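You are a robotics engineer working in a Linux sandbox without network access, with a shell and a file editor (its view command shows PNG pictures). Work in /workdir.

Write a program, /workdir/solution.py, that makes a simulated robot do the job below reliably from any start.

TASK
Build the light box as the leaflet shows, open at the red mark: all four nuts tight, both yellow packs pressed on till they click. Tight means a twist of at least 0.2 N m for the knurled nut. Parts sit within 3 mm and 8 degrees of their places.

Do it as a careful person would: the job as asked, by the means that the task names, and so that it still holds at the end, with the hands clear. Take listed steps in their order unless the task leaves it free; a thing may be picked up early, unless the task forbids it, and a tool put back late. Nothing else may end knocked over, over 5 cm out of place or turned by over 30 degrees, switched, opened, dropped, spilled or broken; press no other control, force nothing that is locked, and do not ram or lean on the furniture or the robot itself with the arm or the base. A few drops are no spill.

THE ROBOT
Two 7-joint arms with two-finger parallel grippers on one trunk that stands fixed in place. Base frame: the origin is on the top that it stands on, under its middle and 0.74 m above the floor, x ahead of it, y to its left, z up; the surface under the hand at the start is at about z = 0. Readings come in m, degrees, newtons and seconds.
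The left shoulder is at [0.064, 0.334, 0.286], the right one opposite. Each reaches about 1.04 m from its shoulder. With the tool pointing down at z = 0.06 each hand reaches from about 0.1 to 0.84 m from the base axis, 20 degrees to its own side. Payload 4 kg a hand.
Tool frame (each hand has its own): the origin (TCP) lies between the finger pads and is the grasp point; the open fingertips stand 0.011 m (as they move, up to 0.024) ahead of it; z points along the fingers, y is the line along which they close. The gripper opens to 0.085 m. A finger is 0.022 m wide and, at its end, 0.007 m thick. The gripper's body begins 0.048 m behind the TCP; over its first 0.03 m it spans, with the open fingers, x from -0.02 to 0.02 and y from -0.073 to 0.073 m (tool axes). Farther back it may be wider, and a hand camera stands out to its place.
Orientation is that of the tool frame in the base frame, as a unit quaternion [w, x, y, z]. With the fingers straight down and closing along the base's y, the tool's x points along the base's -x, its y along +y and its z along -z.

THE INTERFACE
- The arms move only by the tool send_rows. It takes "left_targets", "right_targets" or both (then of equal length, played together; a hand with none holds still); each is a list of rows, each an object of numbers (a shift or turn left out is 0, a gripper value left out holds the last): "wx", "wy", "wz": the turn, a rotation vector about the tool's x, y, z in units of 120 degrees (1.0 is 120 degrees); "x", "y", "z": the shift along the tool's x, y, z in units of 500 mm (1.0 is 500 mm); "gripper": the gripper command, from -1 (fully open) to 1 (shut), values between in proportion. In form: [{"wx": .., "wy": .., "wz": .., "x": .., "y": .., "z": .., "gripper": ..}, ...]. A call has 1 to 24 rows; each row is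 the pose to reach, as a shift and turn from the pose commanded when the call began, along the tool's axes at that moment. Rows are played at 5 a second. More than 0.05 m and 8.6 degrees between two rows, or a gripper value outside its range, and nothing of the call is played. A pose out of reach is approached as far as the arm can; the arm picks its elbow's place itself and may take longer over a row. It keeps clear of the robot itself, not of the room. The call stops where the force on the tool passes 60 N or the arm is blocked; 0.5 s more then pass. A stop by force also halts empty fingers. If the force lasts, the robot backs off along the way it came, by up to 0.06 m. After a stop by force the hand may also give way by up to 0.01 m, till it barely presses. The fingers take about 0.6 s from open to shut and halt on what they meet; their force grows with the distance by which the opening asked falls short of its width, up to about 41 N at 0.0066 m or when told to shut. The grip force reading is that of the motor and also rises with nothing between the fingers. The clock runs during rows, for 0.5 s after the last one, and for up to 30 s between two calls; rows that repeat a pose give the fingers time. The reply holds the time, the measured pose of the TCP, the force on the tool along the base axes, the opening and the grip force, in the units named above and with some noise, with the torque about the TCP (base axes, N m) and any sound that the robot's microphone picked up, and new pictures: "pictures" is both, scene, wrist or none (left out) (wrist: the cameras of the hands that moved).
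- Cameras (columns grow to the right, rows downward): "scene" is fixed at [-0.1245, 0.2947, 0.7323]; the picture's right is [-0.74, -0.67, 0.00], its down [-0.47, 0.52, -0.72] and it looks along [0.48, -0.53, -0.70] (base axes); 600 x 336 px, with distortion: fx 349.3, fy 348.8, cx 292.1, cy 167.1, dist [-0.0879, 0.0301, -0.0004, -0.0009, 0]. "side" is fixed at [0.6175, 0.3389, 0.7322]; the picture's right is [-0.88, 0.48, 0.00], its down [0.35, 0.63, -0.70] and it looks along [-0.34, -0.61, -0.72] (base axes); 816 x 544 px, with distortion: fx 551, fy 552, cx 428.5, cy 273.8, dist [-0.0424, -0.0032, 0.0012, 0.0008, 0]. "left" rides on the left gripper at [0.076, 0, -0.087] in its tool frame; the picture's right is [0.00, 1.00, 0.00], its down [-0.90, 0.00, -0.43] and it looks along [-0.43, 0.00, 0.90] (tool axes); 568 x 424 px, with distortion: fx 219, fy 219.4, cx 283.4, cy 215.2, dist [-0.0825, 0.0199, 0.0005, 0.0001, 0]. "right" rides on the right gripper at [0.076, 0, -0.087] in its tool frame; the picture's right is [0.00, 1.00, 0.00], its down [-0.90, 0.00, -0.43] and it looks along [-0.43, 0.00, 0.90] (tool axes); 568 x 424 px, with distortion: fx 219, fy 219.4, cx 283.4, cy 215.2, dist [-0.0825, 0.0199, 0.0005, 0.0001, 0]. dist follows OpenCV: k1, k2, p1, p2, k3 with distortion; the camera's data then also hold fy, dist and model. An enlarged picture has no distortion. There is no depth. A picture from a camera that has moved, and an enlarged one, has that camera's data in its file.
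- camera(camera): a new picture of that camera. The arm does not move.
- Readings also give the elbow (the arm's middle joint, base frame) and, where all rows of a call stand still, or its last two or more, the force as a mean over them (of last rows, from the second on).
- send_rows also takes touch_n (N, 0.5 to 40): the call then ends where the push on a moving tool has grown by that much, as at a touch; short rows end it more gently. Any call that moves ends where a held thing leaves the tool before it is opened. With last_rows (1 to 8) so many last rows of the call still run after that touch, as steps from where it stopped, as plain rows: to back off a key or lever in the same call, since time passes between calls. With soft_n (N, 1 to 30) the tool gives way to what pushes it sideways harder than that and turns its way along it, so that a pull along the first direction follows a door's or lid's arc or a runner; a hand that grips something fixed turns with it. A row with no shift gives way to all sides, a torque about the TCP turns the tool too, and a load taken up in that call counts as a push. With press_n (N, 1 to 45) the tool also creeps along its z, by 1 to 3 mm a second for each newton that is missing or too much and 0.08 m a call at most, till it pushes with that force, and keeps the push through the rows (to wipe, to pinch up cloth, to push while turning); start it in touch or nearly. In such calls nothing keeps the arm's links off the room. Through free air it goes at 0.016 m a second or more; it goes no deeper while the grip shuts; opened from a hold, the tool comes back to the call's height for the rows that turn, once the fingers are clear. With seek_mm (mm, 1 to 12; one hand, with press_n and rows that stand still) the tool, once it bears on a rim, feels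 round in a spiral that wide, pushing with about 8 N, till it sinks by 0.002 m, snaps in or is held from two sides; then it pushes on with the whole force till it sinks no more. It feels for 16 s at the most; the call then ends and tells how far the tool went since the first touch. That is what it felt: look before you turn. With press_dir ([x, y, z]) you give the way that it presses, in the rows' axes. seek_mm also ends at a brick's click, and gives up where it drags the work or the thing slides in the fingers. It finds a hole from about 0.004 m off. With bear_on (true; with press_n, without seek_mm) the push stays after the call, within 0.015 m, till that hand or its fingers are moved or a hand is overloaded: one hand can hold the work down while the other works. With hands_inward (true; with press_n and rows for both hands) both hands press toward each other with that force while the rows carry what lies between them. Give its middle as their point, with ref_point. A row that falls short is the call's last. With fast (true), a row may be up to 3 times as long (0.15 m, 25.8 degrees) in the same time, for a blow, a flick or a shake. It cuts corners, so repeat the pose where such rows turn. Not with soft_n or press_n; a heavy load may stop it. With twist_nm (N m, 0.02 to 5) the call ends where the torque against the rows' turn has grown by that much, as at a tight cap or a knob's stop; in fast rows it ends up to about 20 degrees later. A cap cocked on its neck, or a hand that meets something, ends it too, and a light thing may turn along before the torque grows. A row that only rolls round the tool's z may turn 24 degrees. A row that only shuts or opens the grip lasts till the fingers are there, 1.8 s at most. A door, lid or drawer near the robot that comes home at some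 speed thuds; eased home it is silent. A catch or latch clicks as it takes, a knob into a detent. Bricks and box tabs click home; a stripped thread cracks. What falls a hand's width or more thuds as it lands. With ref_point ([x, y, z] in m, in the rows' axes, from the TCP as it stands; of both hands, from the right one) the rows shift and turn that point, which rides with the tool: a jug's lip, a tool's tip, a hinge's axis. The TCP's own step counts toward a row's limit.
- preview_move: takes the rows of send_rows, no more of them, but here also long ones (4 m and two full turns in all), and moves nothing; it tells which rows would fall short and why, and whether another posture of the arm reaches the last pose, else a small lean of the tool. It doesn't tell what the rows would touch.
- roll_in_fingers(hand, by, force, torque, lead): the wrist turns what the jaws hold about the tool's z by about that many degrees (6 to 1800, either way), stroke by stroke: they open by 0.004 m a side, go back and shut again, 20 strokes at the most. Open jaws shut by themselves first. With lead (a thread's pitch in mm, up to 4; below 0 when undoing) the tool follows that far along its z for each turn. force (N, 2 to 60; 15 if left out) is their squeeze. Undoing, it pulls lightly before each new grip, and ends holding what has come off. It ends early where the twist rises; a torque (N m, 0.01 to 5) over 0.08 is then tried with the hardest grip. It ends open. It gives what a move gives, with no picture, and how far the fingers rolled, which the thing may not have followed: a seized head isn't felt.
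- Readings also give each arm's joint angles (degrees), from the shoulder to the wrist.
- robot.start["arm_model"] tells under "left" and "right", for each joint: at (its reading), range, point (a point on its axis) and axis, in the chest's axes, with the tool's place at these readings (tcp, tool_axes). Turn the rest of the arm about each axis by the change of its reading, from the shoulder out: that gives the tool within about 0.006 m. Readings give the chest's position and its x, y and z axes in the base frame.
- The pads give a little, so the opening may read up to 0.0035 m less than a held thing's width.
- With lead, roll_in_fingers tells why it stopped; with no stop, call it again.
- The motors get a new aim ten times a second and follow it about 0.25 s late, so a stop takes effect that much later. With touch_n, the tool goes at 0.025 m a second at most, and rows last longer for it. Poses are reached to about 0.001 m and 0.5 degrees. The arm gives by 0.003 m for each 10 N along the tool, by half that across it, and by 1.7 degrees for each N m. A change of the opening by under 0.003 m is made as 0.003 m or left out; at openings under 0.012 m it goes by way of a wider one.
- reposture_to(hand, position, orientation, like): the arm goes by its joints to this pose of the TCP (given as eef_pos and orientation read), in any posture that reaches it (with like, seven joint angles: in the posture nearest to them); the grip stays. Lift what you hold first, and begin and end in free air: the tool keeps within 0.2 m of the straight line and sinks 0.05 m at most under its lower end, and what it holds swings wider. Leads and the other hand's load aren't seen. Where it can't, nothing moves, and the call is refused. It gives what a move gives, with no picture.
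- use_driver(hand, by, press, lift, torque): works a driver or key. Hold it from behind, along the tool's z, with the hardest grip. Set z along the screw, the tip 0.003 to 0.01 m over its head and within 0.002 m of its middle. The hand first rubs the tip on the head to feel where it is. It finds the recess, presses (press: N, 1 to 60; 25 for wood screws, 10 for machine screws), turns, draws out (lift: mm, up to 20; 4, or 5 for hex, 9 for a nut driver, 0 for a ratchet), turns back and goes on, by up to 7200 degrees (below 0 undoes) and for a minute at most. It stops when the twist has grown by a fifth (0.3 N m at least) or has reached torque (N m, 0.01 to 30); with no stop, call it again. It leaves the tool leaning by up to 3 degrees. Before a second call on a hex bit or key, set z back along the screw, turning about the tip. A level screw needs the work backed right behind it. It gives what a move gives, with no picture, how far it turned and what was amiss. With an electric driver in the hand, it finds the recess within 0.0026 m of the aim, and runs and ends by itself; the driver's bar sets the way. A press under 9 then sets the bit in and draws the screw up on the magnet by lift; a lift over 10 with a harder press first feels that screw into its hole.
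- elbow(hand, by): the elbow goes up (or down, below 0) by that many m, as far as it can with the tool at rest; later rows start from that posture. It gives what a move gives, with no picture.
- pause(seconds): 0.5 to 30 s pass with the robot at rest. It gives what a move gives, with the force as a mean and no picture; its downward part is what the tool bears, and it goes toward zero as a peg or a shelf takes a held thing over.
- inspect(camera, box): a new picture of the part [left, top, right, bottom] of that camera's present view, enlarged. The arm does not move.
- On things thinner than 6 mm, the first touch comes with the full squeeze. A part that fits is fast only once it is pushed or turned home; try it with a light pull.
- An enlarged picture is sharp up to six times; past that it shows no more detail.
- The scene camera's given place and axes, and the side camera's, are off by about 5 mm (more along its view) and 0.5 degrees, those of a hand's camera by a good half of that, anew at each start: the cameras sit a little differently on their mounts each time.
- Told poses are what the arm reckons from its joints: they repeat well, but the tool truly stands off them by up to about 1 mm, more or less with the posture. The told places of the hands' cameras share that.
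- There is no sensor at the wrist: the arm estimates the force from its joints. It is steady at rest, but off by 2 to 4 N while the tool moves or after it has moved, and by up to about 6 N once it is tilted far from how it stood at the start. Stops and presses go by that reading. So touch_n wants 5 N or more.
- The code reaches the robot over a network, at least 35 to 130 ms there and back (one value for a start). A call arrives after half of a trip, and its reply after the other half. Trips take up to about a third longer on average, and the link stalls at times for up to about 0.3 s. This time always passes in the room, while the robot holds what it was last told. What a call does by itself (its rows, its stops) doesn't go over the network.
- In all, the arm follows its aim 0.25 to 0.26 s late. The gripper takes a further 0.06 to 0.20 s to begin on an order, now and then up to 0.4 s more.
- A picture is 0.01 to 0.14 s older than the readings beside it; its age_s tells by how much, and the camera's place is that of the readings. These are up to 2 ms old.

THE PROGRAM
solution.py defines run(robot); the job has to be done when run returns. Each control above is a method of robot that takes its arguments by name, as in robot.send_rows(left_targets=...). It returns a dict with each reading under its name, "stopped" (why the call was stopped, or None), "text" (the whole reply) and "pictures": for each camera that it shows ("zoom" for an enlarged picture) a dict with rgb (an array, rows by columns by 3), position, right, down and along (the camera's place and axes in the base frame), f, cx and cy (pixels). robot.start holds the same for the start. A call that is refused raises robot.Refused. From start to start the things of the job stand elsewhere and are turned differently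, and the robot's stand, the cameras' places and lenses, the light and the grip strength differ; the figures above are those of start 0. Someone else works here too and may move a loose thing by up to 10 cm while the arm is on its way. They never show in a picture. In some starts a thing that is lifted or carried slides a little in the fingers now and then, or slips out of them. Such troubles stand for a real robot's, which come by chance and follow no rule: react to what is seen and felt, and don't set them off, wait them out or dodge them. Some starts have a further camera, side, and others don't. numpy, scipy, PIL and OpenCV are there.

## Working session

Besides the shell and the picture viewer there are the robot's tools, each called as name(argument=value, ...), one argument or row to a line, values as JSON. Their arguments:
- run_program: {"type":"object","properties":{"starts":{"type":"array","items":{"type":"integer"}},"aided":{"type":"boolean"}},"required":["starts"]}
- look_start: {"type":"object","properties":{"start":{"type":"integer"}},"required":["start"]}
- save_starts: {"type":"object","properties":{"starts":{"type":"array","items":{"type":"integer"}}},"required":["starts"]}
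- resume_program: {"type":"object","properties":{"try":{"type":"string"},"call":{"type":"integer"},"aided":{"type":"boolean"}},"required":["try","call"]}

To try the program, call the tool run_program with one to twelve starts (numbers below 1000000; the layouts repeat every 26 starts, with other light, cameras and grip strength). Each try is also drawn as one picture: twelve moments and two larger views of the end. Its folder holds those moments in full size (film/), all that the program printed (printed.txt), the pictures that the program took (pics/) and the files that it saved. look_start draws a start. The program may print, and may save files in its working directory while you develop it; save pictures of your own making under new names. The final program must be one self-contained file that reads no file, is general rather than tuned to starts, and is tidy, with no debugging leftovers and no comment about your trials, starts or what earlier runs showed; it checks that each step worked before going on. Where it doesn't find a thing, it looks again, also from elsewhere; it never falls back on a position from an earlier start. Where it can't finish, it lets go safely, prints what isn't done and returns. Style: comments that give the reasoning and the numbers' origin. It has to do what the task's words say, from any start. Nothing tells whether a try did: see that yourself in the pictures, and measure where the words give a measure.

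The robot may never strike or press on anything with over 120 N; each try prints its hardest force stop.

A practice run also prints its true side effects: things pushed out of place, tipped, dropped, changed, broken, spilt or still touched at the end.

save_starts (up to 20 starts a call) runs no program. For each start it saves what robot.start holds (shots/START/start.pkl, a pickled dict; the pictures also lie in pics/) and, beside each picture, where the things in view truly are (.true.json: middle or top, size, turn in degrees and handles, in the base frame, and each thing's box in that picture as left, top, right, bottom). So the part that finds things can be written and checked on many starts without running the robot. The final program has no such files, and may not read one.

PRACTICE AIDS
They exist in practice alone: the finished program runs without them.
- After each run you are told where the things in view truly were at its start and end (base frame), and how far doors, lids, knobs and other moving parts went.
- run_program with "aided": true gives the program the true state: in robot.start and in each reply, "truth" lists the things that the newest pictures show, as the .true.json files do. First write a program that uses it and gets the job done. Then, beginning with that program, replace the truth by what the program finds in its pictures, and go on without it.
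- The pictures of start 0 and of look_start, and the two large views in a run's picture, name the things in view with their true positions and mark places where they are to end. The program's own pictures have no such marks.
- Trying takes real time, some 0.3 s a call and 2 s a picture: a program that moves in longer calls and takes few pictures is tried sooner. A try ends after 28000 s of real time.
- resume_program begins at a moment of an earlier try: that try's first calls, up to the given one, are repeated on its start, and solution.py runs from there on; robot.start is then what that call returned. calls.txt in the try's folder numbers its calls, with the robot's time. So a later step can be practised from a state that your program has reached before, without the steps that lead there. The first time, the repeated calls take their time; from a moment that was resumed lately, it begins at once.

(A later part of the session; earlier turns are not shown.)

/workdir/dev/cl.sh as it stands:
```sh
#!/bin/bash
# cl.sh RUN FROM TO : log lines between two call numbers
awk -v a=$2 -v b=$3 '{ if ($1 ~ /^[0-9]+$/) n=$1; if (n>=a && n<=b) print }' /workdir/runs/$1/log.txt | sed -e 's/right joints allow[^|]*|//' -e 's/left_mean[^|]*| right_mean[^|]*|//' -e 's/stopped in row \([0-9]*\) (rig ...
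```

run_program(
  starts=[38,39,40,41,42,43,44,45,46,47,48,49],
  aided=true,
)

```text
start 38: the program ran to its end; ended at 1808 s after 601 calls; force stops 0; side effects: none; picture: runs/045_start38/film.png
truly, at the start (base frame, m): light box base middle [0.408, -0.311, 0.078], turned -90.0 degrees; grooved post middle [0.471, -0.523, 0.065], turned -89.0 degrees; grooved post middle [0.472, -0.593, 0.065], turned -89.0 degrees; grooved post middle [0.407, -0.524, 0.065], turned -89.0 degrees; grooved post middle [0.408, -0.594, 0.065], turned -89.0 degrees; diffuser panel middle [0.405, -0.086, 0.059], turned -79.0 degrees; diffuser panel middle [0.444, -0.078, 0.059], turned -79.0 degrees; backdrop panel middle [0.484, -0.071, 0.059], turned -79.0 degrees; sample puck middle [0.3, -0.682, 0.012], turned -41.0 degrees; top rail middle [0.213, -0.116, 0.016], turned -59.0 degrees; light bar middle [0.232, -0.311, 0.02], turned -89.0 degrees; top rail middle [0.261, -0.087, 0.016], turned -59.0 degrees; light bar middle [0.225, -0.463, 0.008], turned 2.0 degrees; knurled nut middle [0.237, -0.519, 0.008], turned -43.0 degrees; knurled nut middle [0.112, -0.52, 0.008], turned -49.0 degrees; knurled nut middle [0.306, -0.507, 0.008], turned -79.0 degrees
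truly, at the end (base frame, m): light box base middle [0.407, -0.312, 0.078], turned -90.0 degrees; grooved post middle [0.343, -0.221, 0.069], turned -90.0 degrees; grooved post middle [0.472, -0.402, 0.069], turned -91.0 degrees; grooved post middle [0.342, -0.401, 0.069], turned -90.0 degrees; grooved post middle [0.473, -0.222, 0.069], turned -90.0 degrees; diffuser panel middle [0.409, -0.221, 0.068], turned 180.0 degrees; diffuser panel middle [0.406, -0.402, 0.068], turned 180.0 degrees; backdrop panel middle [0.473, -0.312, 0.068], turned -90.0 degrees; sample puck middle [0.408, -0.312, 0.02], turned -101.0 degrees; top rail middle [0.407, -0.402, 0.128], turned 179.0 degrees; light bar middle [0.343, -0.312, 0.14], turned -90.0 degrees; top rail middle [0.408, -0.221, 0.128], turned 179.0 degrees; light bar middle [0.473, -0.312, 0.14], turned 89.0 degrees; knurled nut middle [0.343, -0.221, 0.152], turned 68.0 degrees; knurled nut middle [0.473, -0.222, 0.152], turned 87.0 degrees; knurled nut middle [0.472, -0.402, 0.152], turned -166.0 degrees
left 0 calls 599 t 1808.2 events 1

start 39: the program ran to its end; ended at 1721 s after 558 calls; force stops 0; side effects: none; picture: runs/045_start39/film.png
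truly, at the start (base frame, m): light box base middle [0.42, -0.22, 0.078], turned -77.0 degrees; grooved post middle [0.483, -0.427, 0.065], turned -100.0 degrees; grooved post middle [0.47, -0.496, 0.065], turned -100.0 degrees; grooved post middle [0.42, -0.415, 0.065], turned -100.0 degrees; grooved post middle [0.407, -0.484, 0.065], turned -100.0 degrees; diffuser panel middle [0.416, 0.037, 0.059], turned -87.0 degrees; diffuser panel middle [0.456, 0.039, 0.059], turned -87.0 degrees; backdrop panel middle [0.495, 0.042, 0.059], turned -87.0 degrees; sample puck middle [0.137, -0.193, 0.012], turned 98.0 degrees; top rail middle [0.155, -0.049, 0.016], turned -67.0 degrees; light bar middle [0.23, -0.23, 0.02], turned -90.0 degrees; top rail middle [0.207, -0.027, 0.016], turned -67.0 degrees; light bar middle [0.162, -0.387, 0.008], turned -85.0 degrees; knurled nut middle [0.23, -0.427, 0.008], turned -79.0 degrees; knurled nut middle [0.225, -0.544, 0.008], turned 121.0 degrees; knurled nut middle [0.285, -0.384, 0.008], turned -39.0 degrees
truly, at the end (base frame, m): light box base middle [0.42, -0.22, 0.078], turned -77.0 degrees; grooved post middle [0.337, -0.147, 0.069], turned -77.0 degrees; grooved post middle [0.504, -0.294, 0.069], turned -77.0 degrees; grooved post middle [0.378, -0.323, 0.069], turned -78.0 degrees; grooved post middle [0.464, -0.118, 0.069], turned -77.0 degrees; diffuser panel middle [0.4, -0.132, 0.068], turned -167.0 degrees; diffuser panel middle [0.441, -0.309, 0.068], turned -167.0 degrees; backdrop panel middle [0.485, -0.206, 0.068], turned -77.0 degrees; sample puck middle [0.421, -0.221, 0.02], turned 81.0 degrees; top rail middle [0.401, -0.133, 0.128], turned 13.0 degrees; light bar middle [0.484, -0.207, 0.14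], turned -77.0 degrees; top rail middle [0.44, -0.309, 0.128], turned -167.0 degrees; light bar middle [0.358, -0.235, 0.14], turned 103.0 degrees; knurled nut middle [0.464, -0.118, 0.152], turned 25.0 degrees; knurled nut middle [0.377, -0.323, 0.152], turned 44.0 degrees; knurled nut middle [0.504, -0.294, 0.152], turned -131.0 degrees
left 0 calls 556 t 1720.6 events 1

start 40: the program ran to its end; ended at 1703 s after 563 calls; force stops 0; side effects: none; picture: runs/045_start40/film.png
truly, at the start (base frame, m): light box base middle [0.414, -0.224, 0.078], turned -99.0 degrees; grooved post middle [0.491, -0.418, 0.065], turned -109.0 degrees; grooved post middle [0.469, -0.485, 0.065], turned -109.0 degrees; grooved post middle [0.431, -0.398, 0.065], turned -109.0 degrees; grooved post middle [0.408, -0.464, 0.065], turned -109.0 degrees; diffuser panel middle [0.363, 0.022, 0.059], turned -87.0 degrees; diffuser panel middle [0.403, 0.024, 0.059], turned -87.0 degrees; backdrop panel middle [0.443, 0.026, 0.059], turned -87.0 degrees; sample puck middle [0.328, -0.558, 0.012], turned 108.0 degrees; top rail middle [0.201, -0.001, 0.016], turned -87.0 degrees; light bar middle [0.16, -0.255, 0.008], turned -89.0 degrees; top rail middle [0.257, 0.002, 0.016], turned -87.0 degrees; light bar middle [0.275, -0.218, 0.02], turned -90.0 degrees; knurled nut middle [0.228, -0.374, 0.008], turned -18.0 degrees; knurled nut middle [0.253, -0.564, 0.008], turned 64.0 degrees; knurled nut middle [0.285, -0.384, 0.008], turned -115.0 degrees
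truly, at the end (base frame, m): light box base middle [0.414, -0.225, 0.078], turned -99.0 degrees; grooved post middle [0.464, -0.323, 0.069], turned -99.0 degrees; grooved post middle [0.336, -0.304, 0.069], turned -98.0 degrees; grooved post middle [0.491, -0.145, 0.069], turned -98.0 degrees; grooved post middle [0.362, -0.125, 0.069], turned -98.0 degrees; diffuser panel middle [0.427, -0.135, 0.068], turned 171.0 degrees; diffuser panel middle [0.399, -0.313, 0.068], turned 171.0 degrees; backdrop panel middle [0.478, -0.234, 0.068], turned -99.0 degrees; sample puck middle [0.413, -0.225, 0.02], turned 114.0 degrees; top rail middle [0.4, -0.314, 0.128], turned 171.0 degrees; light bar middle [0.349, -0.216, 0.14], turned -99.0 degrees; top rail middle [0.427, -0.136, 0.128], turned 171.0 degrees; light bar middle [0.478, -0.234, 0.14], turned -99.0 degrees; knurled nut middle [0.491, -0.145, 0.152], turned 51.0 degrees; knurled nut middle [0.464, -0.323, 0.152], turned 90.0 degrees; knurled nut middle [0.336, -0.304, 0.152], turned -20.0 degrees
left 0 calls 561 t 1703.2 events 1

start 41: the program ran to its end; ended at 1720 s after 593 calls; force stops 0; side effects: none; picture: runs/045_start41/film.png
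truly, at the start (base frame, m): light box base middle [0.411, -0.05, 0.078], turned -95.0 degrees; grooved post middle [0.471, -0.205, 0.065], turned -80.0 degrees; grooved post middle [0.484, -0.274, 0.065], turned -80.0 degrees; grooved post middle [0.408, -0.217, 0.065], turned -80.0 degrees; grooved post middle [0.421, -0.286, 0.065], turned -80.0 degrees; diffuser panel middle [0.393, 0.245, 0.059], turned -79.0 degrees; diffuser panel middle [0.432, 0.252, 0.059], turned -79.0 degrees; backdrop panel middle [0.472, 0.26, 0.059], turned -79.0 degrees; sample puck middle [0.15, -0.122, 0.012], turned -171.0 degrees; top rail middle [0.188, 0.192, 0.016], turned -105.0 degrees; light bar middle [0.218, -0.069, 0.02], turned -89.0 degrees; top rail middle [0.242, 0.177, 0.016], turned -105.0 degrees; light bar middle [0.272, -0.068, 0.02], turned -89.0 degrees; knurled nut middle [0.077, -0.105, 0.008], turned 71.0 degrees; knurled nut middle [0.076, -0.224, 0.008], turned 47.0 degrees; knurled nut middle [0.263, -0.222, 0.008], turned 85.0 degrees
truly, at the end (base frame, m): light box base middle [0.411, -0.05, 0.078], turned -95.0 degrees; grooved post middle [0.484, 0.034, 0.069], turned -96.0 degrees; grooved post middle [0.468, -0.145, 0.069], turned -95.0 degrees; grooved post middle [0.338, -0.133, 0.069], turned -96.0 degrees; grooved post middle [0.355, 0.046, 0.069], turned -5.0 degrees; diffuser panel middle [0.42, 0.041, 0.068], turned 175.0 degrees; diffuser panel middle [0.404, -0.138, 0.068], turned 175.0 degrees; backdrop panel middle [0.476, -0.055, 0.068], turned -95.0 degrees; sample puck middle [0.412, -0.049, 0.02], turned 154.0 degrees; top rail middle [0.403, -0.139, 0.128], turned 175.0 degrees; light bar middle [0.477, -0.056, 0.14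], turned -95.0 degrees; top rail middle [0.42, 0.04, 0.128], turned 175.0 degrees; light bar middle [0.347, -0.044, 0.14], turned -95.0 degrees; knurled nut middle [0.484, 0.034, 0.152], turned 165.0 degrees; knurled nut middle [0.468, -0.145, 0.152], turned 45.0 degrees; knurled nut middle [0.338, -0.133, 0.152], turned 128.0 degrees
left 0 calls 591 t 1720.1 events 1

start 42: the program ran to its end; ended at 2004 s after 677 calls; force stops 0; side effects: none; picture: runs/045_start42/film.png
truly, at the start (base frame, m): light box base middle [0.403, -0.009, 0.078], turned -92.0 degrees; grooved post middle [0.485, -0.25, 0.065], turned -93.0 degrees; grooved post middle [0.481, -0.319, 0.065], turned -93.0 degrees; grooved post middle [0.422, -0.246, 0.065], turned -93.0 degrees; grooved post middle [0.417, -0.316, 0.065], turned -93.0 degrees; diffuser panel middle [0.398, 0.258, 0.059], turned -96.0 degrees; diffuser panel middle [0.437, 0.254, 0.059], turned -96.0 degrees; backdrop panel middle [0.477, 0.25, 0.059], turned -96.0 degrees; sample puck middle [0.555, -0.352, 0.012], turned 65.0 degrees; top rail middle [0.271, 0.199, 0.016], turned -95.0 degrees; light bar middle [0.195, 0.008, 0.02], turned -101.0 degrees; top rail middle [0.327, 0.194, 0.016], turned -95.0 degrees; light bar middle [0.248, -0.002, 0.02], turned -101.0 degrees; knurled nut middle [0.228, -0.269, 0.008], turned -160.0 degrees; knurled nut middle [0.05, -0.177, 0.008], turned 64.0 degrees; knurled nut middle [0.301, -0.197, 0.008], turned -113.0 degrees
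truly, at the end (base frame, m): light box base middle [0.402, -0.009, 0.078], turned -92.0 degrees; grooved post middle [0.464, -0.102, 0.069], turned -93.0 degrees; grooved post middle [0.342, 0.084, 0.069], turned -1.0 degrees; grooved post middle [0.472, 0.078, 0.069], turned -3.0 degrees; grooved post middle [0.333, -0.096, 0.069], turned -92.0 degrees; diffuser panel middle [0.407, 0.082, 0.068], turned 178.0 degrees; diffuser panel middle [0.398, -0.099, 0.068], turned 177.0 degrees; backdrop panel middle [0.468, -0.011, 0.068], turned 88.0 degrees; sample puck middle [0.402, -0.009, 0.02], turned 62.0 degrees; top rail middle [0.399, -0.099, 0.128], turned 178.0 degrees; light bar middle [0.467, -0.012, 0.14], turned -93.0 degrees; top rail middle [0.406, 0.081, 0.128], turned 178.0 degrees; light bar middle [0.338, -0.006, 0.14], turned -93.0 degrees; knurled nut middle [0.464, -0.102, 0.152], turned -123.0 degrees; knurled nut middle [0.471, 0.078, 0.152], turned 89.0 degrees; knurled nut middle [0.341, 0.083, 0.152], turned -84.0 degrees
left 0 calls 675 t 2003.4 events 7

start 43: the program ran to its end; ended at 1441 s after 514 calls; force stops 0; side effects: none; picture: runs/045_start43/film.png
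truly, at the start (base frame, m): light box base middle [0.441, -0.058, 0.078], turned -89.0 degrees; grooved post middle [0.487, -0.213, 0.065], turned -92.0 degrees; grooved post middle [0.485, -0.283, 0.065], turned -92.0 degrees; grooved post middle [0.423, -0.211, 0.065], turned -92.0 degrees; grooved post middle [0.421, -0.281, 0.065], turned -92.0 degrees; diffuser panel middle [0.388, 0.195, 0.059], turned -74.0 degrees; diffuser panel middle [0.426, 0.206, 0.059], turned -74.0 degrees; backdrop panel middle [0.465, 0.217, 0.059], turned -74.0 degrees; sample puck middle [0.491, -0.355, 0.012], turned 163.0 degrees; top rail middle [0.236, 0.186, 0.016], turned -111.0 degrees; light bar middle [0.216, -0.046, 0.02], turned -89.0 degrees; top rail middle [0.288, 0.166, 0.016], turned -111.0 degrees; light bar middle [0.161, -0.008, 0.008], turned -93.0 degrees; knurled nut middle [0.282, -0.161, 0.008], turned -91.0 degrees; knurled nut middle [0.192, -0.223, 0.008], turned -78.0 degrees; knurled nut middle [0.371, -0.278, 0.008], turned 7.0 degrees
truly, at the end (base frame, m): light box base middle [0.44, -0.058, 0.078], turned -89.0 degrees; grooved post middle [0.507, -0.148, 0.069], turned -89.0 degrees; grooved post middle [0.375, 0.031, 0.069], turned 1.0 degrees; grooved post middle [0.505, 0.033, 0.069], turned 91.0 degrees; grooved post middle [0.376, -0.149, 0.069], turned -89.0 degrees; diffuser panel middle [0.387, 0.195, 0.059], turned -74.0 degrees; diffuser panel middle [0.425, 0.206, 0.059], turned -74.0 degrees; backdrop panel middle [0.531, -0.078, 0.063], turned -180.0 degrees; sample puck middle [0.44, -0.058, 0.02], turned 134.0 degrees; top rail middle [0.236, 0.186, 0.016], turned -111.0 degrees; light bar middle [0.216, -0.046, 0.02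], turned -89.0 degrees; top rail middle [0.288, 0.166, 0.016], turned -111.0 degrees; light bar middle [0.161, -0.008, 0.008], turned -93.0 degrees; knurled nut middle [0.282, -0.161, 0.008], turned -91.0 degrees; knurled nut middle [0.192, -0.223, 0.008], turned -78.0 degrees; knurled nut middle [0.371, -0.278, 0.008], turned 7.0 degrees
left 13 calls 512 t 1440.2 events 42

start 44: the program ran to its end; ended at 1821 s after 613 calls; force stops 0; side effects: none; picture: runs/045_start44/film.png
truly, at the start (base frame, m): light box base middle [0.419, -0.02, 0.078], turned -99.0 degrees; grooved post middle [0.503, -0.196, 0.065], turned -89.0 degrees; grooved post middle [0.504, -0.266, 0.065], turned -89.0 degrees; grooved post middle [0.439, -0.196, 0.065], turned -89.0 degrees; grooved post middle [0.44, -0.266, 0.065], turned -89.0 degrees; diffuser panel middle [0.366, 0.23, 0.059], turned -89.0 degrees; diffuser panel middle [0.406, 0.231, 0.059], turned -89.0 degrees; backdrop panel middle [0.445, 0.232, 0.059], turned -89.0 degrees; sample puck middle [0.424, -0.355, 0.012], turned -35.0 degrees; top rail middle [0.159, 0.202, 0.016], turned -110.0 degrees; light bar middle [0.186, -0.017, 0.02], turned -104.0 degrees; top rail middle [0.212, 0.183, 0.016], turned -110.0 degrees; light bar middle [0.238, -0.03, 0.02], turned -104.0 degrees; knurled nut middle [0.135, -0.174, 0.008], turned -123.0 degrees; knurled nut middle [0.242, -0.185, 0.008], turned -53.0 degrees; knurled nut middle [0.341, -0.273, 0.008], turned -73.0 degrees
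truly, at the end (base frame, m): light box base middle [0.419, -0.02, 0.078], turned -99.0 degrees; grooved post middle [0.498, 0.058, 0.069], turned 171.0 degrees; grooved post middle [0.37, 0.079, 0.069], turned -10.0 degrees; grooved post middle [0.469, -0.12, 0.069], turned 171.0 degrees; grooved post middle [0.34, -0.098, 0.069], turned -10.0 degrees; diffuser panel middle [0.435, 0.068, 0.068], turned 171.0 degrees; diffuser panel middle [0.404, -0.11, 0.068], turned 170.0 degrees; backdrop panel middle [0.483, -0.032, 0.068], turned 80.0 degrees; sample puck middle [0.419, -0.02, 0.02], turned -133.0 degrees; top rail middle [0.434, 0.069, 0.128], turned 170.0 degrees; light bar middle [0.484, -0.032, 0.14], turned -99.0 degrees; top rail middle [0.405, -0.109, 0.128], turned 171.0 degrees; light bar middle [0.355, -0.009, 0.14], turned -100.0 degrees; knurled nut middle [0.498, 0.058, 0.152], turned -120.0 degrees; knurled nut middle [0.34, -0.098, 0.152], turned -14.0 degrees; knurled nut middle [0.37, 0.079, 0.152], turned -35.0 degrees
left 0 calls 611 t 1820.6 events 4

start 45: the program ran to its end; ended at 1788 s after 585 calls; force stops 0; side effects: none; picture: runs/045_start45/film.png
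truly, at the start (base frame, m): light box base middle [0.422, -0.038, 0.078], turned -97.0 degrees; grooved post middle [0.48, -0.252, 0.065], turned -79.0 degrees; grooved post middle [0.494, -0.321, 0.065], turned -79.0 degrees; grooved post middle [0.417, -0.265, 0.065], turned -79.0 degrees; grooved post middle [0.431, -0.333, 0.065], turned -79.0 degrees; diffuser panel middle [0.408, 0.188, 0.059], turned -90.0 degrees; diffuser panel middle [0.448, 0.188, 0.059], turned -90.0 degrees; backdrop panel middle [0.488, 0.188, 0.059], turned -90.0 degrees; sample puck middle [0.141, -0.098, 0.012], turned 149.0 degrees; top rail middle [0.244, 0.197, 0.016], turned -65.0 degrees; light bar middle [0.22, -0.01, 0.02], turned -81.0 degrees; top rail middle [0.295, 0.221, 0.016], turned -65.0 degrees; light bar middle [0.273, -0.001, 0.02], turned -81.0 degrees; knurled nut middle [0.203, -0.205, 0.008], turned 165.0 degrees; knurled nut middle [0.133, -0.254, 0.008], turned 45.0 degrees; knurled nut middle [0.259, -0.203, 0.008], turned -163.0 degrees
truly, at the end (base frame, m): light box base middle [0.422, -0.037, 0.078], turned -97.0 degrees; grooved post middle [0.347, -0.119, 0.069], turned -97.0 degrees; grooved post middle [0.476, -0.135, 0.069], turned -97.0 degrees; grooved post middle [0.369, 0.06, 0.069], turned -7.0 degrees; grooved post middle [0.498, 0.044, 0.069], turned -7.0 degrees; diffuser panel middle [0.434, 0.053, 0.068], turned 173.0 degrees; diffuser panel middle [0.412, -0.127, 0.068], turned 173.0 degrees; backdrop panel middle [0.487, -0.046, 0.068], turned -97.0 degrees; sample puck middle [0.423, -0.038, 0.02], turned 158.0 degrees; top rail middle [0.412, -0.127, 0.128], turned 173.0 degrees; light bar middle [0.487, -0.046, 0.14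], turned -97.0 degrees; top rail middle [0.434, 0.051, 0.128], turned 173.0 degrees; light bar middle [0.358, -0.03, 0.14], turned -97.0 degrees; knurled nut middle [0.347, -0.119, 0.152], turned -178.0 degrees; knurled nut middle [0.498, 0.044, 0.152], turned 71.0 degrees; knurled nut middle [0.369, 0.06, 0.152], turned -120.0 degrees
left 0 calls 583 t 1787.7 events 3

start 46: the program ran to its end; ended at 2890 s after 999 calls; force stops 0; side effects: none; picture: runs/045_start46/film.png
truly, at the start (base frame, m): light box base middle [0.403, -0.178, 0.078], turned -89.0 degrees; grooved post middle [0.488, -0.363, 0.065], turned -102.0 degrees; grooved post middle [0.473, -0.432, 0.065], turned -102.0 degrees; grooved post middle [0.425, -0.35, 0.065], turned -102.0 degrees; grooved post middle [0.41, -0.418, 0.065], turned -102.0 degrees; diffuser panel middle [0.371, 0.079, 0.059], turned -83.0 degrees; diffuser panel middle [0.411, 0.084, 0.059], turned -83.0 degrees; backdrop panel middle [0.451, 0.089, 0.059], turned -83.0 degrees; sample puck middle [0.475, -0.521, 0.012], turned 71.0 degrees; top rail middle [0.24, 0.087, 0.016], turned -80.0 degrees; light bar middle [0.23, -0.18, 0.02], turned -90.0 degrees; top rail middle [0.295, 0.096, 0.016], turned -80.0 degrees; light bar middle [0.171, 0.0, 0.008], turned -89.0 degrees; knurled nut middle [0.144, -0.202, 0.008], turned 176.0 degrees; knurled nut middle [0.139, -0.396, 0.008], turned 59.0 degrees; knurled nut middle [0.277, -0.322, 0.008], turned -5.0 degrees
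truly, at the end (base frame, m): light box base middle [0.403, -0.178, 0.078], turned -89.0 degrees; grooved post middle [0.47, -0.267, 0.069], turned -89.0 degrees; grooved post middle [0.337, -0.089, 0.069], turned -89.0 degrees; grooved post middle [0.466, -0.087, 0.069], turned -89.0 degrees; grooved post middle [0.34, -0.27, 0.069], turned -89.0 degrees; diffuser panel middle [0.402, -0.087, 0.068], turned -179.0 degrees; diffuser panel middle [0.406, -0.268, 0.068], turned -179.0 degrees; backdrop panel middle [0.469, -0.177, 0.068], turned -89.0 degrees; sample puck middle [0.404, -0.178, 0.02], turned 57.0 degrees; top rail middle [0.406, -0.269, 0.128], turned -179.0 degrees; light bar middle [0.469, -0.177, 0.14], turned -89.0 degrees; top rail middle [0.402, -0.089, 0.128], turned -179.0 degrees; light bar middle [0.338, -0.18, 0.14], turned -89.0 degrees; knurled nut middle [0.34, -0.27, 0.152], turned 176.0 degrees; knurled nut middle [0.467, -0.087, 0.152], turned 149.0 degrees; knurled nut middle [0.47, -0.267, 0.152], turned 132.0 degrees
left 0 calls 997 t 2889.4 events 15

start 47: the program ran to its end; ended at 1818 s after 594 calls; force stops 0; side effects: none; picture: runs/045_start47/film.png
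truly, at the start (base frame, m): light box base middle [0.433, -0.184, 0.078], turned -87.0 degrees; grooved post middle [0.484, -0.353, 0.065], turned -96.0 degrees; grooved post middle [0.476, -0.422, 0.065], turned -96.0 degrees; grooved post middle [0.42, -0.345, 0.065], turned -96.0 degrees; grooved post middle [0.413, -0.415, 0.065], turned -96.0 degrees; diffuser panel middle [0.409, 0.056, 0.059], turned -79.0 degrees; diffuser panel middle [0.449, 0.063, 0.059], turned -79.0 degrees; backdrop panel middle [0.488, 0.071, 0.059], turned -79.0 degrees; sample puck middle [0.112, -0.235, 0.012], turned 80.0 degrees; top rail middle [0.261, 0.037, 0.016], turned -100.0 degrees; light bar middle [0.221, -0.16, 0.02], turned -90.0 degrees; top rail middle [0.316, 0.027, 0.016], turned -100.0 degrees; light bar middle [0.174, 0.078, 0.008], turned 87.0 degrees; knurled nut middle [0.225, -0.394, 0.008], turned -49.0 degrees; knurled nut middle [0.213, -0.313, 0.008], turned 171.0 degrees; knurled nut middle [0.286, -0.363, 0.008], turned -74.0 degrees
truly, at the end (base frame, m): light box base middle [0.433, -0.185, 0.078], turned -87.0 degrees; grooved post middle [0.494, -0.092, 0.069], turned -87.0 degrees; grooved post middle [0.372, -0.278, 0.069], turned -88.0 degrees; grooved post middle [0.364, -0.098, 0.069], turned -87.0 degrees; grooved post middle [0.502, -0.272, 0.069], turned -88.0 degrees; diffuser panel middle [0.429, -0.094, 0.068], turned -177.0 degrees; diffuser panel middle [0.438, -0.275, 0.068], turned -177.0 degrees; backdrop panel middle [0.499, -0.182, 0.068], turned -87.0 degrees; sample puck middle [0.433, -0.185, 0.02], turned 112.0 degrees; top rail middle [0.437, -0.275, 0.128], turned -177.0 degrees; light bar middle [0.368, -0.188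, 0.14], turned -88.0 degrees; top rail middle [0.429, -0.094, 0.128], turned -177.0 degrees; light bar middle [0.498, -0.182, 0.14], turned 93.0 degrees; knurled nut middle [0.502, -0.271, 0.152], turned 31.0 degrees; knurled nut middle [0.494, -0.092, 0.152], turned -140.0 degrees; knurled nut middle [0.372, -0.277, 0.152], turned 9.0 degrees
left 0 calls 592 t 1817.5 events 6

start 48: the program ran to its end; ended at 1721 s after 574 calls; force stops 0; side effects: none; picture: runs/045_start48/film.png
truly, at the start (base frame, m): light box base middle [0.433, -0.025, 0.078], turned -92.0 degrees; grooved post middle [0.467, -0.178, 0.065], turned -82.0 degrees; grooved post middle [0.476, -0.248, 0.065], turned -82.0 degrees; grooved post middle [0.403, -0.187, 0.065], turned -82.0 degrees; grooved post middle [0.413, -0.256, 0.065], turned -82.0 degrees; diffuser panel middle [0.411, 0.223, 0.059], turned -97.0 degrees; diffuser panel middle [0.451, 0.219, 0.059], turned -97.0 degrees; backdrop panel middle [0.491, 0.214, 0.059], turned -97.0 degrees; sample puck middle [0.339, -0.357, 0.012], turned -90.0 degrees; top rail middle [0.271, 0.212, 0.016], turned -100.0 degrees; light bar middle [0.22, -0.008, 0.02], turned -80.0 degrees; top rail middle [0.326, 0.202, 0.016], turned -100.0 degrees; light bar middle [0.273, 0.002, 0.02], turned -80.0 degrees; knurled nut middle [0.112, -0.203, 0.008], turned -49.0 degrees; knurled nut middle [0.145, -0.285, 0.008], turned -73.0 degrees; knurled nut middle [0.26, -0.189, 0.008], turned 34.0 degrees
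truly, at the end (base frame, m): light box base middle [0.433, -0.025, 0.078], turned -92.0 degrees; grooved post middle [0.501, 0.063, 0.069], turned -92.0 degrees; grooved post middle [0.371, 0.067, 0.069], turned -2.0 degrees; grooved post middle [0.495, -0.117, 0.069], turned -2.0 degrees; grooved post middle [0.366, -0.113, 0.069], turned -93.0 degrees; diffuser panel middle [0.436, 0.065, 0.068], turned 179.0 degrees; diffuser panel middle [0.431, -0.116, 0.068], turned 178.0 degrees; backdrop panel middle [0.498, -0.026, 0.068], turned -92.0 degrees; sample puck middle [0.433, -0.025, 0.02], turned -91.0 degrees; top rail middle [0.43, -0.115, 0.128], turned 179.0 degrees; light bar middle [0.499, -0.027, 0.14], turned -92.0 degrees; top rail middle [0.435, 0.065, 0.128], turned 179.0 degrees; light bar middle [0.369, -0.023, 0.14], turned -92.0 degrees; knurled nut middle [0.495, -0.117, 0.152], turned -61.0 degrees; knurled nut middle [0.5, 0.063, 0.152], turned -60.0 degrees; knurled nut middle [0.365, -0.113, 0.152], turned 85.0 degrees
left 0 calls 572 t 1721.0 events 3

start 49: the program ran to its end; ended at 1787 s after 580 calls; force stops 0; side effects: none; picture: runs/045_start49/film.png
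truly, at the start (base frame, m): light box base middle [0.415, -0.015, 0.078], turned -85.0 degrees; grooved post middle [0.492, -0.198, 0.065], turned -109.0 degrees; grooved post middle [0.469, -0.264, 0.065], turned -109.0 degrees; grooved post middle [0.432, -0.177, 0.065], turned -109.0 degrees; grooved post middle [0.409, -0.243, 0.065], turned -109.0 degrees; diffuser panel middle [0.379, 0.234, 0.059], turned -97.0 degrees; diffuser panel middle [0.418, 0.229, 0.059], turned -97.0 degrees; backdrop panel middle [0.458, 0.224, 0.059], turned -97.0 degrees; sample puck middle [0.432, -0.348, 0.012], turned -62.0 degrees; top rail middle [0.235, 0.208, 0.016], turned -84.0 degrees; light bar middle [0.185, 0.007, 0.02], turned -101.0 degrees; top rail middle [0.291, 0.215, 0.016], turned -84.0 degrees; light bar middle [0.238, -0.003, 0.02], turned -101.0 degrees; knurled nut middle [0.096, -0.081, 0.008], turned 95.0 degrees; knurled nut middle [0.128, -0.243, 0.008], turned 45.0 degrees; knurled nut middle [0.283, -0.165, 0.008], turned -36.0 degrees
truly, at the end (base frame, m): light box base middle [0.415, -0.015, 0.078], turned -85.0 degrees; grooved post middle [0.487, -0.1, 0.069], turned -85.0 degrees; grooved post middle [0.343, 0.069, 0.069], turned 5.0 degrees; grooved post middle [0.473, 0.08, 0.069], turned -85.0 degrees; grooved post middle [0.357, -0.11, 0.069], turned -86.0 degrees; diffuser panel middle [0.408, 0.075, 0.068], turned -175.0 degrees; diffuser panel middle [0.422, -0.106, 0.068], turned -175.0 degrees; backdrop panel middle [0.481, -0.01, 0.068], turned -85.0 degrees; sample puck middle [0.415, -0.016, 0.02], turned -42.0 degrees; top rail middle [0.422, -0.105, 0.128], turned -175.0 degrees; light bar middle [0.48, -0.01, 0.14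], turned -86.0 degrees; top rail middle [0.408, 0.075, 0.128], turned -176.0 degrees; light bar middle [0.35, -0.021, 0.14], turned -86.0 degrees; knurled nut middle [0.472, 0.08, 0.152], turned 157.0 degrees; knurled nut middle [0.487, -0.1, 0.152], turned 83.0 degrees; knurled nut middle [0.343, 0.069, 0.152], turned 40.0 degrees
left 0 calls 578 t 1786.6 events 3
```

```bash
cd /workdir; for s in 38 39 40 41 42 43 44 45 46 47 48 49; do echo "== $s"; cut -c1-150 runs/045_start$s/ev.txt; done
```

```text
== 38
599 the light box is built
== 39
556 the light box is built
== 40
561 not done: nut
== 41
591 the light box is built
== 42
130 post: the part slipped out of the jaws
   exam 45 post q 0.88 (464.5 -101.1 69.1) tilt 0 TRUE-EST (-0.5 -0.9 -0.1) tilt 0
587 pack: the part slipped out of the jaws
   exam 170 pack q 0.99 (363.7 -341.6 10.7) tilt 0 
621 pack: the part slipped out of the jaws
   exam 191 pack q 0.97 (363.7 -341.5 10.6) tilt 1 
675 the light box is built
== 43
245 backdrop: the backdrop isn't seen in its place
   odd backdrop panel tilt 60 [0.508, -0.052, 0.111]
   exam 70 backdrop/1 q 0.41 (467.5 -65.3 20.5) tilt 4 TRUE-EST (-27.5 7.3 -0.5) tilt 0
   exam 80 backdrop/1 q 0.46 (485.2 -62.9 28.3) tilt 16 
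272 backdrop: no backdrop is in sight that the hand can get at
   odd backdrop panel tilt 60 [0.508, -0.052, 0.111]
   exam 93 backdrop/1 q 0.40 (559.9 -41.2 32.3) tilt 3 
   exam 103 backdrop q 0.09 (596.0 -66.5 58.6) tilt 9 
300 backdrop: no backdrop is in sight that the hand can get at
   odd backdrop panel tilt 90 [0.531, -0.078, 0.063]
   exam 116 backdrop q 0.02 (507.2 -62.1 61.7) tilt 18 TRUE-EST (23.8 -15.9 1.3) tilt 90
   exam 126 backdrop q 0.15 (615.3 -92.5 52.4) tilt 15 
326 backdrop: no backdrop is in sight that the hand can get at
   odd backdrop panel tilt 90 [0.531, -0.078, 0.063]
   exam 140 backdrop q 0.02 (507.4 -49.3 81.8) tilt 10 
   exam 150 backdrop q 0.03 (610.6 -115.5 69.5) tilt 28 
   exam 160 backdrop q 0.24 (610.3 -73.1 59.4) tilt 13 
359 backdrop: no backdrop is in sight that the hand can get at
   odd backdrop panel tilt 90 [0.531, -0.078, 0.063]
   exam 173 backdrop q 0.03 (505.7 -65.0 79.9) tilt 10 TRUE-EST (25.3 -13.0 -16.9) tilt 90
   exam 183 backdrop q 0.20 (612.2 -64.3 57.6) tilt 16 
   exam 193 backdrop q 0.04 (567.0 -60.7 64.8) tilt 34 TRUE-EST (-36.0 -17.3 -1.8) tilt 90
391 backdrop: no backdrop is in sight that the hand can get at
   odd backdrop panel tilt 90 [0.531, -0.078, 0.063]
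   exam 207 backdrop q 0.03 (513.7 -71.3 79.5) tilt 19 TRUE-EST (17.3 -6.7 -16.5) tilt 90
   exam 217 backdrop q 0.09 (593.6 -103.4 53.3) tilt 8 
   exam 227 backdrop q 0.13 (585.4 -71.0 58.5) tilt 15 
   exam 237 backdrop q 0.04 (589.0 -112.4 66.6) tilt 13 
430 backdrop: no backdrop is in sight that the hand can get at
   odd backdrop panel tilt 90 [0.531, -0.078, 0.063]
   exam 251 backdrop q 0.05 (494.0 -52.7 83.6) tilt 12 
   exam 261 backdrop q 0.16 (588.4 -71.9 58.6) tilt 11 
458 backdrop: no backdrop is in sight that the hand can get at
   odd backdrop panel tilt 90 [0.531, -0.078, 0.063]
   exam 275 backdrop q 0.03 (505.9 -72.3 68.8) tilt 13 TRUE-EST (25.1 -5.7 -5.8) tilt 90
   exam 285 backdrop q 0.18 (590.6 -72.1 58.1) tilt 9 
484 backdrop: no backdrop is in sight that the hand can get at
   odd backdrop panel tilt 90 [0.531, -0.078, 0.063]
   exam 300 backdrop q 0.03 (505.5 -69.6 64.7) tilt 15 TRUE-EST (25.5 -8.4 -1.7) tilt 90
   exam 310 backdrop q 0.07 (613.8 -105.6 57.8) tilt 16 
511 backdrop: no backdrop is in sight that the hand can get at
512 not done: backdrop, diffuser, diffuser, rail, rail, light bar, light bar, nut, nut, nut, nut, pack, pack
== 44
264 rail: the hand can't get at the rail
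279 rail: the hand can't get at the rail
294 rail: the hand can't get at the rail
611 the light box is built
== 45
347 nut: the jaws didn't close on the nut
   exam 101 nut q 0.83 (290.4 -334.0 9.1) tilt 1 
583 the light box is built
== 46
519 pack: the part slipped out of the jaws
   exam 140 pack q 0.72 (360.0 -365.7 12.3) tilt 6 
   exam 157 pack q 0.89 (252.3 -6.4 10.7) tilt 1 
590 pack: the part slipped out of the jaws
   exam 179 pack q 0.83 (252.5 -4.4 10.8) tilt 0 
   exam 204 pack/2 q 0.86 (361.2 -468.0 12.1) tilt 1 
720 pack: the pack isn't where it was
   exam 226 pack q 0.70 (303.0 -348.4 10.3) tilt 7 
   exam 243 pack q 0.99 (140.6 59.9 10.6) tilt 1 
   exam 267 pack/2 q 0.74 (188.9 65.2 11.6) tilt 0 
   exam 281 pack q 0.75 (190.7 70.5 9.8) tilt 1 
890 pack: the pack didn't click
944 pack: the part slipped out of the jaws
   exam 308 pack q 0.95 (295.3 -505.5 10.9) tilt 1 
997 not done: nut
== 47
147 backdrop: no backdrop is in sight that the hand can get at
   exam 40 backdrop q 0.07 (546.0 -178.7 61.7) tilt 7 
   exam 50 backdrop q 0.96 (487.1 70.7 58.9) tilt 2 TRUE-EST (0.9 0.3 0.1) tilt 2
393 nut: the nut isn't where it was
   exam 128 nut q 0.74 (291.0 -419.4 8.1) tilt 1 TRUE-EST (-0.0 0.4 -0.1) tilt 0
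592 the light box is built
== 48
483 pack: the jaws didn't close on the pack
   exam 132 pack q 0.93 (236.5 -162.7 10.1) tilt 1 
572 the light box is built
== 49
490 pack: the pack isn't where it was
   exam 135 pack q 0.83 (268.5 -389.1 9.9) tilt 3 
578 the light box is built
```

```bash
cd /workdir && grep -n "CHECKPOINT" runs/045_start43/log.txt | head -8; dev/cl.sh 045_start43 146 246 170
```

```text
19:CHECKPOINT 25 STEP 0 puck
49:CHECKPOINT 48 STEP 1 post
84:CHECKPOINT 73 STEP 2 post
118:CHECKPOINT 98 STEP 3 post
151:CHECKPOINT 123 STEP 4 post
183:CHECKPOINT 148 STEP 5 backdrop
336:CHECKPOINT 272 STEP 5 backdrop
385:CHECKPOINT 300 STEP 5 backdrop
146 send 3  t 287.0 p 505.8 30.9 145.1 F [-1.1, -0.8, -0.9] w 38.4 0.0  
147 send 5  t 288.6 p 505.9 30.7 219.4 F [-1.3, -0.7, -0.4] w 38.4 0.1  
  FIT 38 spot pic 148 q 0.92 n 146 (-0.7 0.7 -0.6 0.0 0.0 -0.2)
SPOT build post colour 0.85 TRUE-EST (-0.6 1.9 0.0) tilt 0
CHECKPOINT 148 STEP 5 backdrop
  PLAN backdrop (468.1 198.2 59.0) cost 11.6
TAKE backdrop [467.5 198.1 5.0 -74.1°] lean 6 at (21.7 0.0 93.1) turn 0 0
149 send 1 grip 0.46 t 290.4 p 505.8 30.8 219.1 F [-1.1, -0.7, 0.1] w 23.2 0.1  
150 repo 0  t 304.4 p 526.2 192.5 220.0 F [-0.9, -0.4, -0.2] w 23.2 0.0  
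152 repo 0  t 307.1 p 420.9 161.8 220.8 F [-1.0, 0.2, -0.1] w 23.2 0.1  
  FIT 39 measure pic 151 q 0.67 n 157 (-4.2 3.5 -0.0 1.2 -0.0 0.2)
154 send 4  t 308.9 p 475.7 181.8 219.4 F [-1.4, -1.5, -0.6] w 23.2 0.1  
155 send 3 touch_n=12 t 311.6 p 475.8 182.2 168.2 F [-1.1, -1.1, 0.1] w 23.2 0.0  
  FIT 40 measure pic 156 q 0.73 n 126 (0.5 -2.0 0.0 -1.0 0.0 0.0)
157 send 3 touch_n=8 t 313.6 p 473.5 181.0 142.9 F [-1.5, -0.8, 0.0] w 23.2 0.1  
158 send 12 touch_n=8 t 316.7 p 473.8 181.4 97.8 F [-0.9, -0.6, -0.2] w 23.2 0.1  
159 send 1 grip 1.00 t 317.9 p 473.9 181.3 97.8 F [-0.1, -1.2, 0.0] w 2.7 40.8  
160 send 4  t 319.3 p 473.6 180.9 127.7 F [-0.7, -1.1, -2.5] w 2.7 40.7  
161 send 11  t 322.3 p 473.7 181.2 287.5 F [-0.7, -1.0, -1.4] w 2.7 40.6  
162 repo 0  t 325.1 p 506.5 -81.7 287.5 F [0.6, -1.9, -0.7] w 2.7 40.5  
  FIT 41 gauge pic 163 q 0.65 n 161 (-0.6 0.1 0.0 0.0 0.0 0.0)
  FIT 42 gauge pic 163 q 0.68 n 197 (4.3 0.4 10.3 0.0 -6.2 -0.0)
  GAUGE (-0.3 0.2 0.0 0.0 -0.1 0.2) TRUE-EST (-0.4 14.9 -0.6) tilt 0
  FIT 43 sight pic 164 q 0.92 n 233 (-0.2 -0.2 0.0 0.0 0.0 -0.1)
  FIT 44 sight pic 165 q 0.85 n 112 (-0.7 0.1 0.0 0.0 0.0 -0.2)
166 send 1  t 326.6 p 506.9 -81.4 287.7 F [0.4, -1.9, -0.5] w 2.7 40.4  
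167 send 3 touch_n=12 t 329.3 p 507.4 -81.7 241.1 F [0.3, -3.0, 5.7] w 2.7 40.8  
168 send 3 touch_n=8 t 330.5 p 508.3 -81.7 221.6 F [2.6, -1.1, 0.5] w 3.2 40.4  
169 send 10 touch_n=5 t 333.1 p 508.0 -80.6 212.0 F [2.9, -0.6, -0.1] w 3.2 41.2  
170 send 24 touch_n=8 t 334.9 p 508.1 -81.4 205.1 F [1.0, 0.5, -1.3] w 3.2 40.7 TOUCH 6  
171 send 24 touch_n=12 t 336.7 p 508.9 -82.9 199.0 F [1.1, -0.6, -0.5] w 2.7 41.2 TOUCH 6  
172 send 24 touch_n=16 t 341.4 p 510.5 -86.2 152.2 F [-1.3, -1.1, -1.1] w 2.7 41.1 TOUCH 20 
173 send 15  t 345.0 p 510.6 -86.9 225.4 F [-0.7, -0.3, -0.7] w 2.7 40.5  
LOWER backdrop False (4.1 -5.9 118.6)
174 send 5  t 346.7 p 510.9 -87.1 289.6 F [-0.6, -0.9, -0.8] w 2.7 40.6  
175 send 1  t 347.5 p 506.9 -83.1 288.1 F [0.4, -1.6, -1.3] w 2.7 41.1  
  FIT 45 gauge pic 176 q 0.49 n 161 (-1.9 -0.5 -0.0 0.0 0.0 0.0)
  FIT 46 gauge pic 176 q 0.57 n 207 (4.7 -0.2 11.1 0.0 -6.4 -0.0)
  GAUGE (-0.4 -0.2 0.0 0.0 -0.0 0.1) TRUE-EST (-0.6 18.2 26.7) tilt 36
177 repo 0  t 351.8 p 350.0 -19.8 300.2 F [-0.7, -1.0, -0.9] w 2.7 40.4  
178 repo 0  t 354.9 p 350.2 -19.9 300.1 F [-0.7, -1.0, -0.9] w 2.7 40.6  
  FIT 47 show pic 180 q 0.06 n 217 (-3.3 -3.2 13.2 -0.0 -9.2 0.0)
181 repo 0  t 365.0 p 350.2 -19.7 300.0 F [-1.5, -0.8, -1.5] w 2.7 40.9  
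182 repo 0  t 365.9 p 350.1 -19.7 300.0 F [-1.4, -0.8, -1.6] w 2.7 41.4  
  FIT 48 show pic 184 q 0.09 n 219 (-14.1 -3.3 -0.7 -0.0 -2.1 0.0)
185 repo 0  t 369.3 p 350.1 -19.7 300.0 F [-1.4, -0.7, -1.5] w 2.7 40.1  
  SHOWN TRUE-EST (18.0 0.5 24.9) tilt 30
186 repo 0  t 382.5 p 506.4 -81.6 288.3 F [-0.4, -0.9, -1.8] w 2.7 41.0  
  FIT 49 sight pic 187 q 0.93 n 232 (0.4 0.2 0.0 0.0 0.0 -0.0)
  FIT 50 sight pic 188 q 0.81 n 112 (-0.8 0.0 0.0 0.0 0.0 -0.2)
189 send 1  t 383.7 p 507.4 -81.0 287.4 F [-1.0, -1.6, -0.6] w 2.7 41.1  
190 send 3 touch_n=12 t 386.3 p 507.3 -81.4 236.8 F [-0.6, -0.7, -0.9] w 2.7 40.9  
191 send 3 touch_n=8 t 387.6 p 507.7 -81.5 220.9 F [-1.4, -1.0, -0.8] w 2.7 41.0  
192 send 10 touch_n=5 t 390.2 p 506.6 -81.5 211.8 F [-0.2, -1.2, -0.8] w 2.7 40.6  
193 send 24 touch_n=8 t 393.7 p 507.6 -81.9 179.0 F [-0.5, 0.2, -1.3] w 2.7 40.8 TOUCH 14 
194 send 24 touch_n=12 t 397.2 p 508.6 -81.9 149.8 F [1.7, -1.1, 0.8] w 3.2 40.6 TOUCH 14 
195 send 16 touch_n=16 t 398.8 p 508.8 -82.1 149.8 F [1.5, -1.8, 0.0] w 3.2 40.1 TOUCH 5  
196 send 16  t 402.6 p 507.1 -80.5 224.5 F [-0.4, -0.7, -1.6] w 2.7 40.5  
LOWER backdrop False (0.1 0.8 117.7)
197 send 5  t 404.2 p 507.1 -79.9 288.3 F [1.1, -1.0, -1.5] w 2.7 40.7  
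198 send 1  t 405.1 p 506.0 -79.1 288.2 F [-1.0, -1.2, -0.9] w 2.7 41.1  
  FIT 51 gauge pic 199 q 0.45 n 172 (-1.8 0.3 0.0 0.0 0.0 0.0)
  FIT 52 gauge pic 199 q 0.56 n 207 (8.8 -0.0 12.1 -0.0 -7.2 -0.0)
  GAUGE (-0.4 0.2 1.8 0.1 -0.7 0.0) TRUE-EST (-1.4 16.0 27.1) tilt 39
200 repo 0  t 409.4 p 349.8 -20.3 300.1 F [-0.6, -1.0, -2.1] w 2.7 40.5  
201 repo 0  t 412.4 p 350.0 -20.3 300.0 F [-0.5, -1.0, -2.1] w 2.7 40.6  
  FIT 53 show pic 203 q 0.09 n 218 (-7.5 -11.2 12.8 -0.0 -7.7 -0.0)
204 repo 0  t 422.6 p 349.9 -20.2 299.7 F [-1.2, -0.8, -0.9] w 2.7 40.3  
205 repo 0  t 423.4 p 349.9 -20.2 299.7 F [-1.2, -0.8, -0.9] w 2.7 40.5  
  FIT 54 show pic 207 q 0.07 n 219 (-7.6 14.4 12.9 0.0 -5.2 -0.0)
208 repo 0  t 426.7 p 349.9 -20.2 299.8 F [-1.2, -0.8, -0.9] w 2.7 41.0  
  SHOWN TRUE-EST (16.5 1.4 25.4) tilt 34
209 repo 0  t 439.9 p 506.5 -83.5 285.6 F [-1.8, -1.9, -0.8] w 2.7 40.9  
  FIT 55 sight pic 210 q 0.93 n 237 (-0.3 -0.4 0.0 0.0 0.0 0.0)
  FIT 56 sight pic 211 q 0.89 n 112 (-0.8 0.2 0.0 0.0 0.0 -0.3)
212 send 1  t 441.2 p 507.8 -81.5 285.2 F [-0.9, -1.5, -1.6] w 2.7 41.1  
213 send 3 touch_n=12 t 443.9 p 507.4 -81.9 234.2 F [-1.1, -0.7, 0.0] w 2.7 40.9  
214 send 3 touch_n=8 t 445.1 p 507.4 -81.8 218.0 F [-1.1, -0.7, -0.9] w 2.7 40.3  
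215 send 10 touch_n=5 t 447.7 p 508.2 -81.6 209.7 F [-0.7, -1.1, 0.5] w 2.7 40.6  
216 send 24 touch_n=8 t 453.1 p 508.7 -80.9 149.2 F [1.5, 0.5, 0.8] w 3.2 41.0 TOUCH 24 
217 send 16 touch_n=12 t 454.7 p 508.6 -80.9 149.2 F [2.7, 1.5, -0.3] w 3.2 40.5 TOUCH 4  
218 send 16 touch_n=16 t 456.3 p 508.7 -80.9 149.2 F [1.3, 2.0, 0.8] w 3.2 40.7 TOUCH 5  
219 send 15  t 459.9 p 508.3 -82.3 222.3 F [-1.9, 0.1, -1.2] w 2.7 40.3  
LOWER backdrop False (0.5 -0.2 117.6)
220 send 5  t 461.5 p 508.3 -82.1 285.8 F [0.3, -0.4, -1.1] w 2.7 40.2  
221 send 1  t 462.3 p 506.3 -84.8 285.4 F [-0.5, -1.6, -1.2] w 2.7 40.6  
  FIT 57 gauge pic 222 q 0.48 n 174 (-1.8 -0.3 0.0 0.0 0.0 0.0)
  FIT 58 gauge pic 222 q 0.58 n 199 (8.5 -0.3 12.6 0.0 -7.0 0.0)
  GAUGE (8.7 -0.3 -3.4 0.0 -7.0 0.1) TRUE-EST (-0.5 18.9 34.0) tilt 41
223 send 1  t 463.4 p 506.1 -84.5 300.0 F [-0.1, -0.8, -0.2] w 2.7 41.2  
224 repo 0  t 467.5 p 349.9 -20.5 310.0 F [-0.3, 0.5, -0.9] w 2.7 41.1  
225 repo 0  t 470.5 p 350.1 -20.6 310.1 F [-0.3, 0.6, -1.0] w 2.7 40.8  
  FIT 59 show pic 227 q 0.04 n 219 (-21.4 -3.1 16.8 -0.0 4.9 0.0)
228 repo 0  t 480.9 p 350.2 -20.1 309.8 F [-1.1, -1.5, -1.5] w 2.7 40.7  
229 repo 0  t 481.8 p 350.4 -20.1 309.8 F [-1.1, -1.6, -1.6] w 2.7 41.0  
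  FIT 60 show pic 231 q 0.06 n 219 (-15.0 -11.0 14.2 -0.0 -1.1 0.0)
232 repo 0  t 485.2 p 350.4 -20.1 309.8 F [-1.0, -1.6, -1.6] w 2.7 40.6  
  SHOWN TRUE-EST (19.6 0.9 31.6) tilt 34
233 repo 0  t 498.1 p 506.2 -84.4 289.0 F [-0.9, -0.7, -0.8] w 2.7 40.2  
  FIT 61 sight pic 234 q 0.95 n 284 (-0.1 0.1 0.0 0.0 0.0 0.0)
  FIT 62 sight pic 235 q 0.85 n 126 (-0.4 0.2 0.0 0.0 0.0 -0.6)
236 send 1  t 499.3 p 505.8 -83.3 288.7 F [-0.8, -0.6, -0.9] w 2.7 41.2  
237 send 3 touch_n=12 t 501.9 p 505.6 -83.5 237.7 F [0.6, -0.7, -0.4] w 2.7 40.5  
238 send 3 touch_n=8 t 503.2 p 505.4 -84.1 222.0 F [-0.3, -1.3, -0.6] w 2.7 40.5  
239 send 10 touch_n=5 t 505.8 p 506.0 -83.4 212.8 F [-0.5, -0.6, -0.3] w 2.7 41.0  
240 send 24 touch_n=8 t 511.4 p 506.1 -84.5 146.7 F [-0.5, -0.9, -0.9] w 2.7 40.7 TOUCH 24 
241 send 14 touch_n=12 t 514.8 p 508.1 -86.0 112.3 F [1.2, -6.4, 8.8] w 3.2 40.0  
LOWER backdrop True (2.3 -2.2 4.3)
242 send 1 grip 0.46 t 516.3 p 508.0 -86.4 111.8 F [-0.4, -0.7, 0.4] w 22.8 0.1  
243 send 3  t 517.5 p 505.0 -83.5 136.7 F [-0.7, -0.6, -0.2] w 22.8 0.1  
244 send 6  t 519.3 p 505.3 -82.8 221.8 F [-0.2, -0.9, -1.7] w 22.8 0.0  
  FIT 63 spot pic 245 q 0.66 n 102 (1.3 1.1 1.3 0.0 0.0 -1.6)
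SPOT build backdrop colour 0.08
PRINT backdrop: the backdrop isn't seen in its place
246 repo 0  t 520.4 p 505.5 -82.7 221.4 F [-0.3, -0.9, -1.8] w 22.8 0.0  
```

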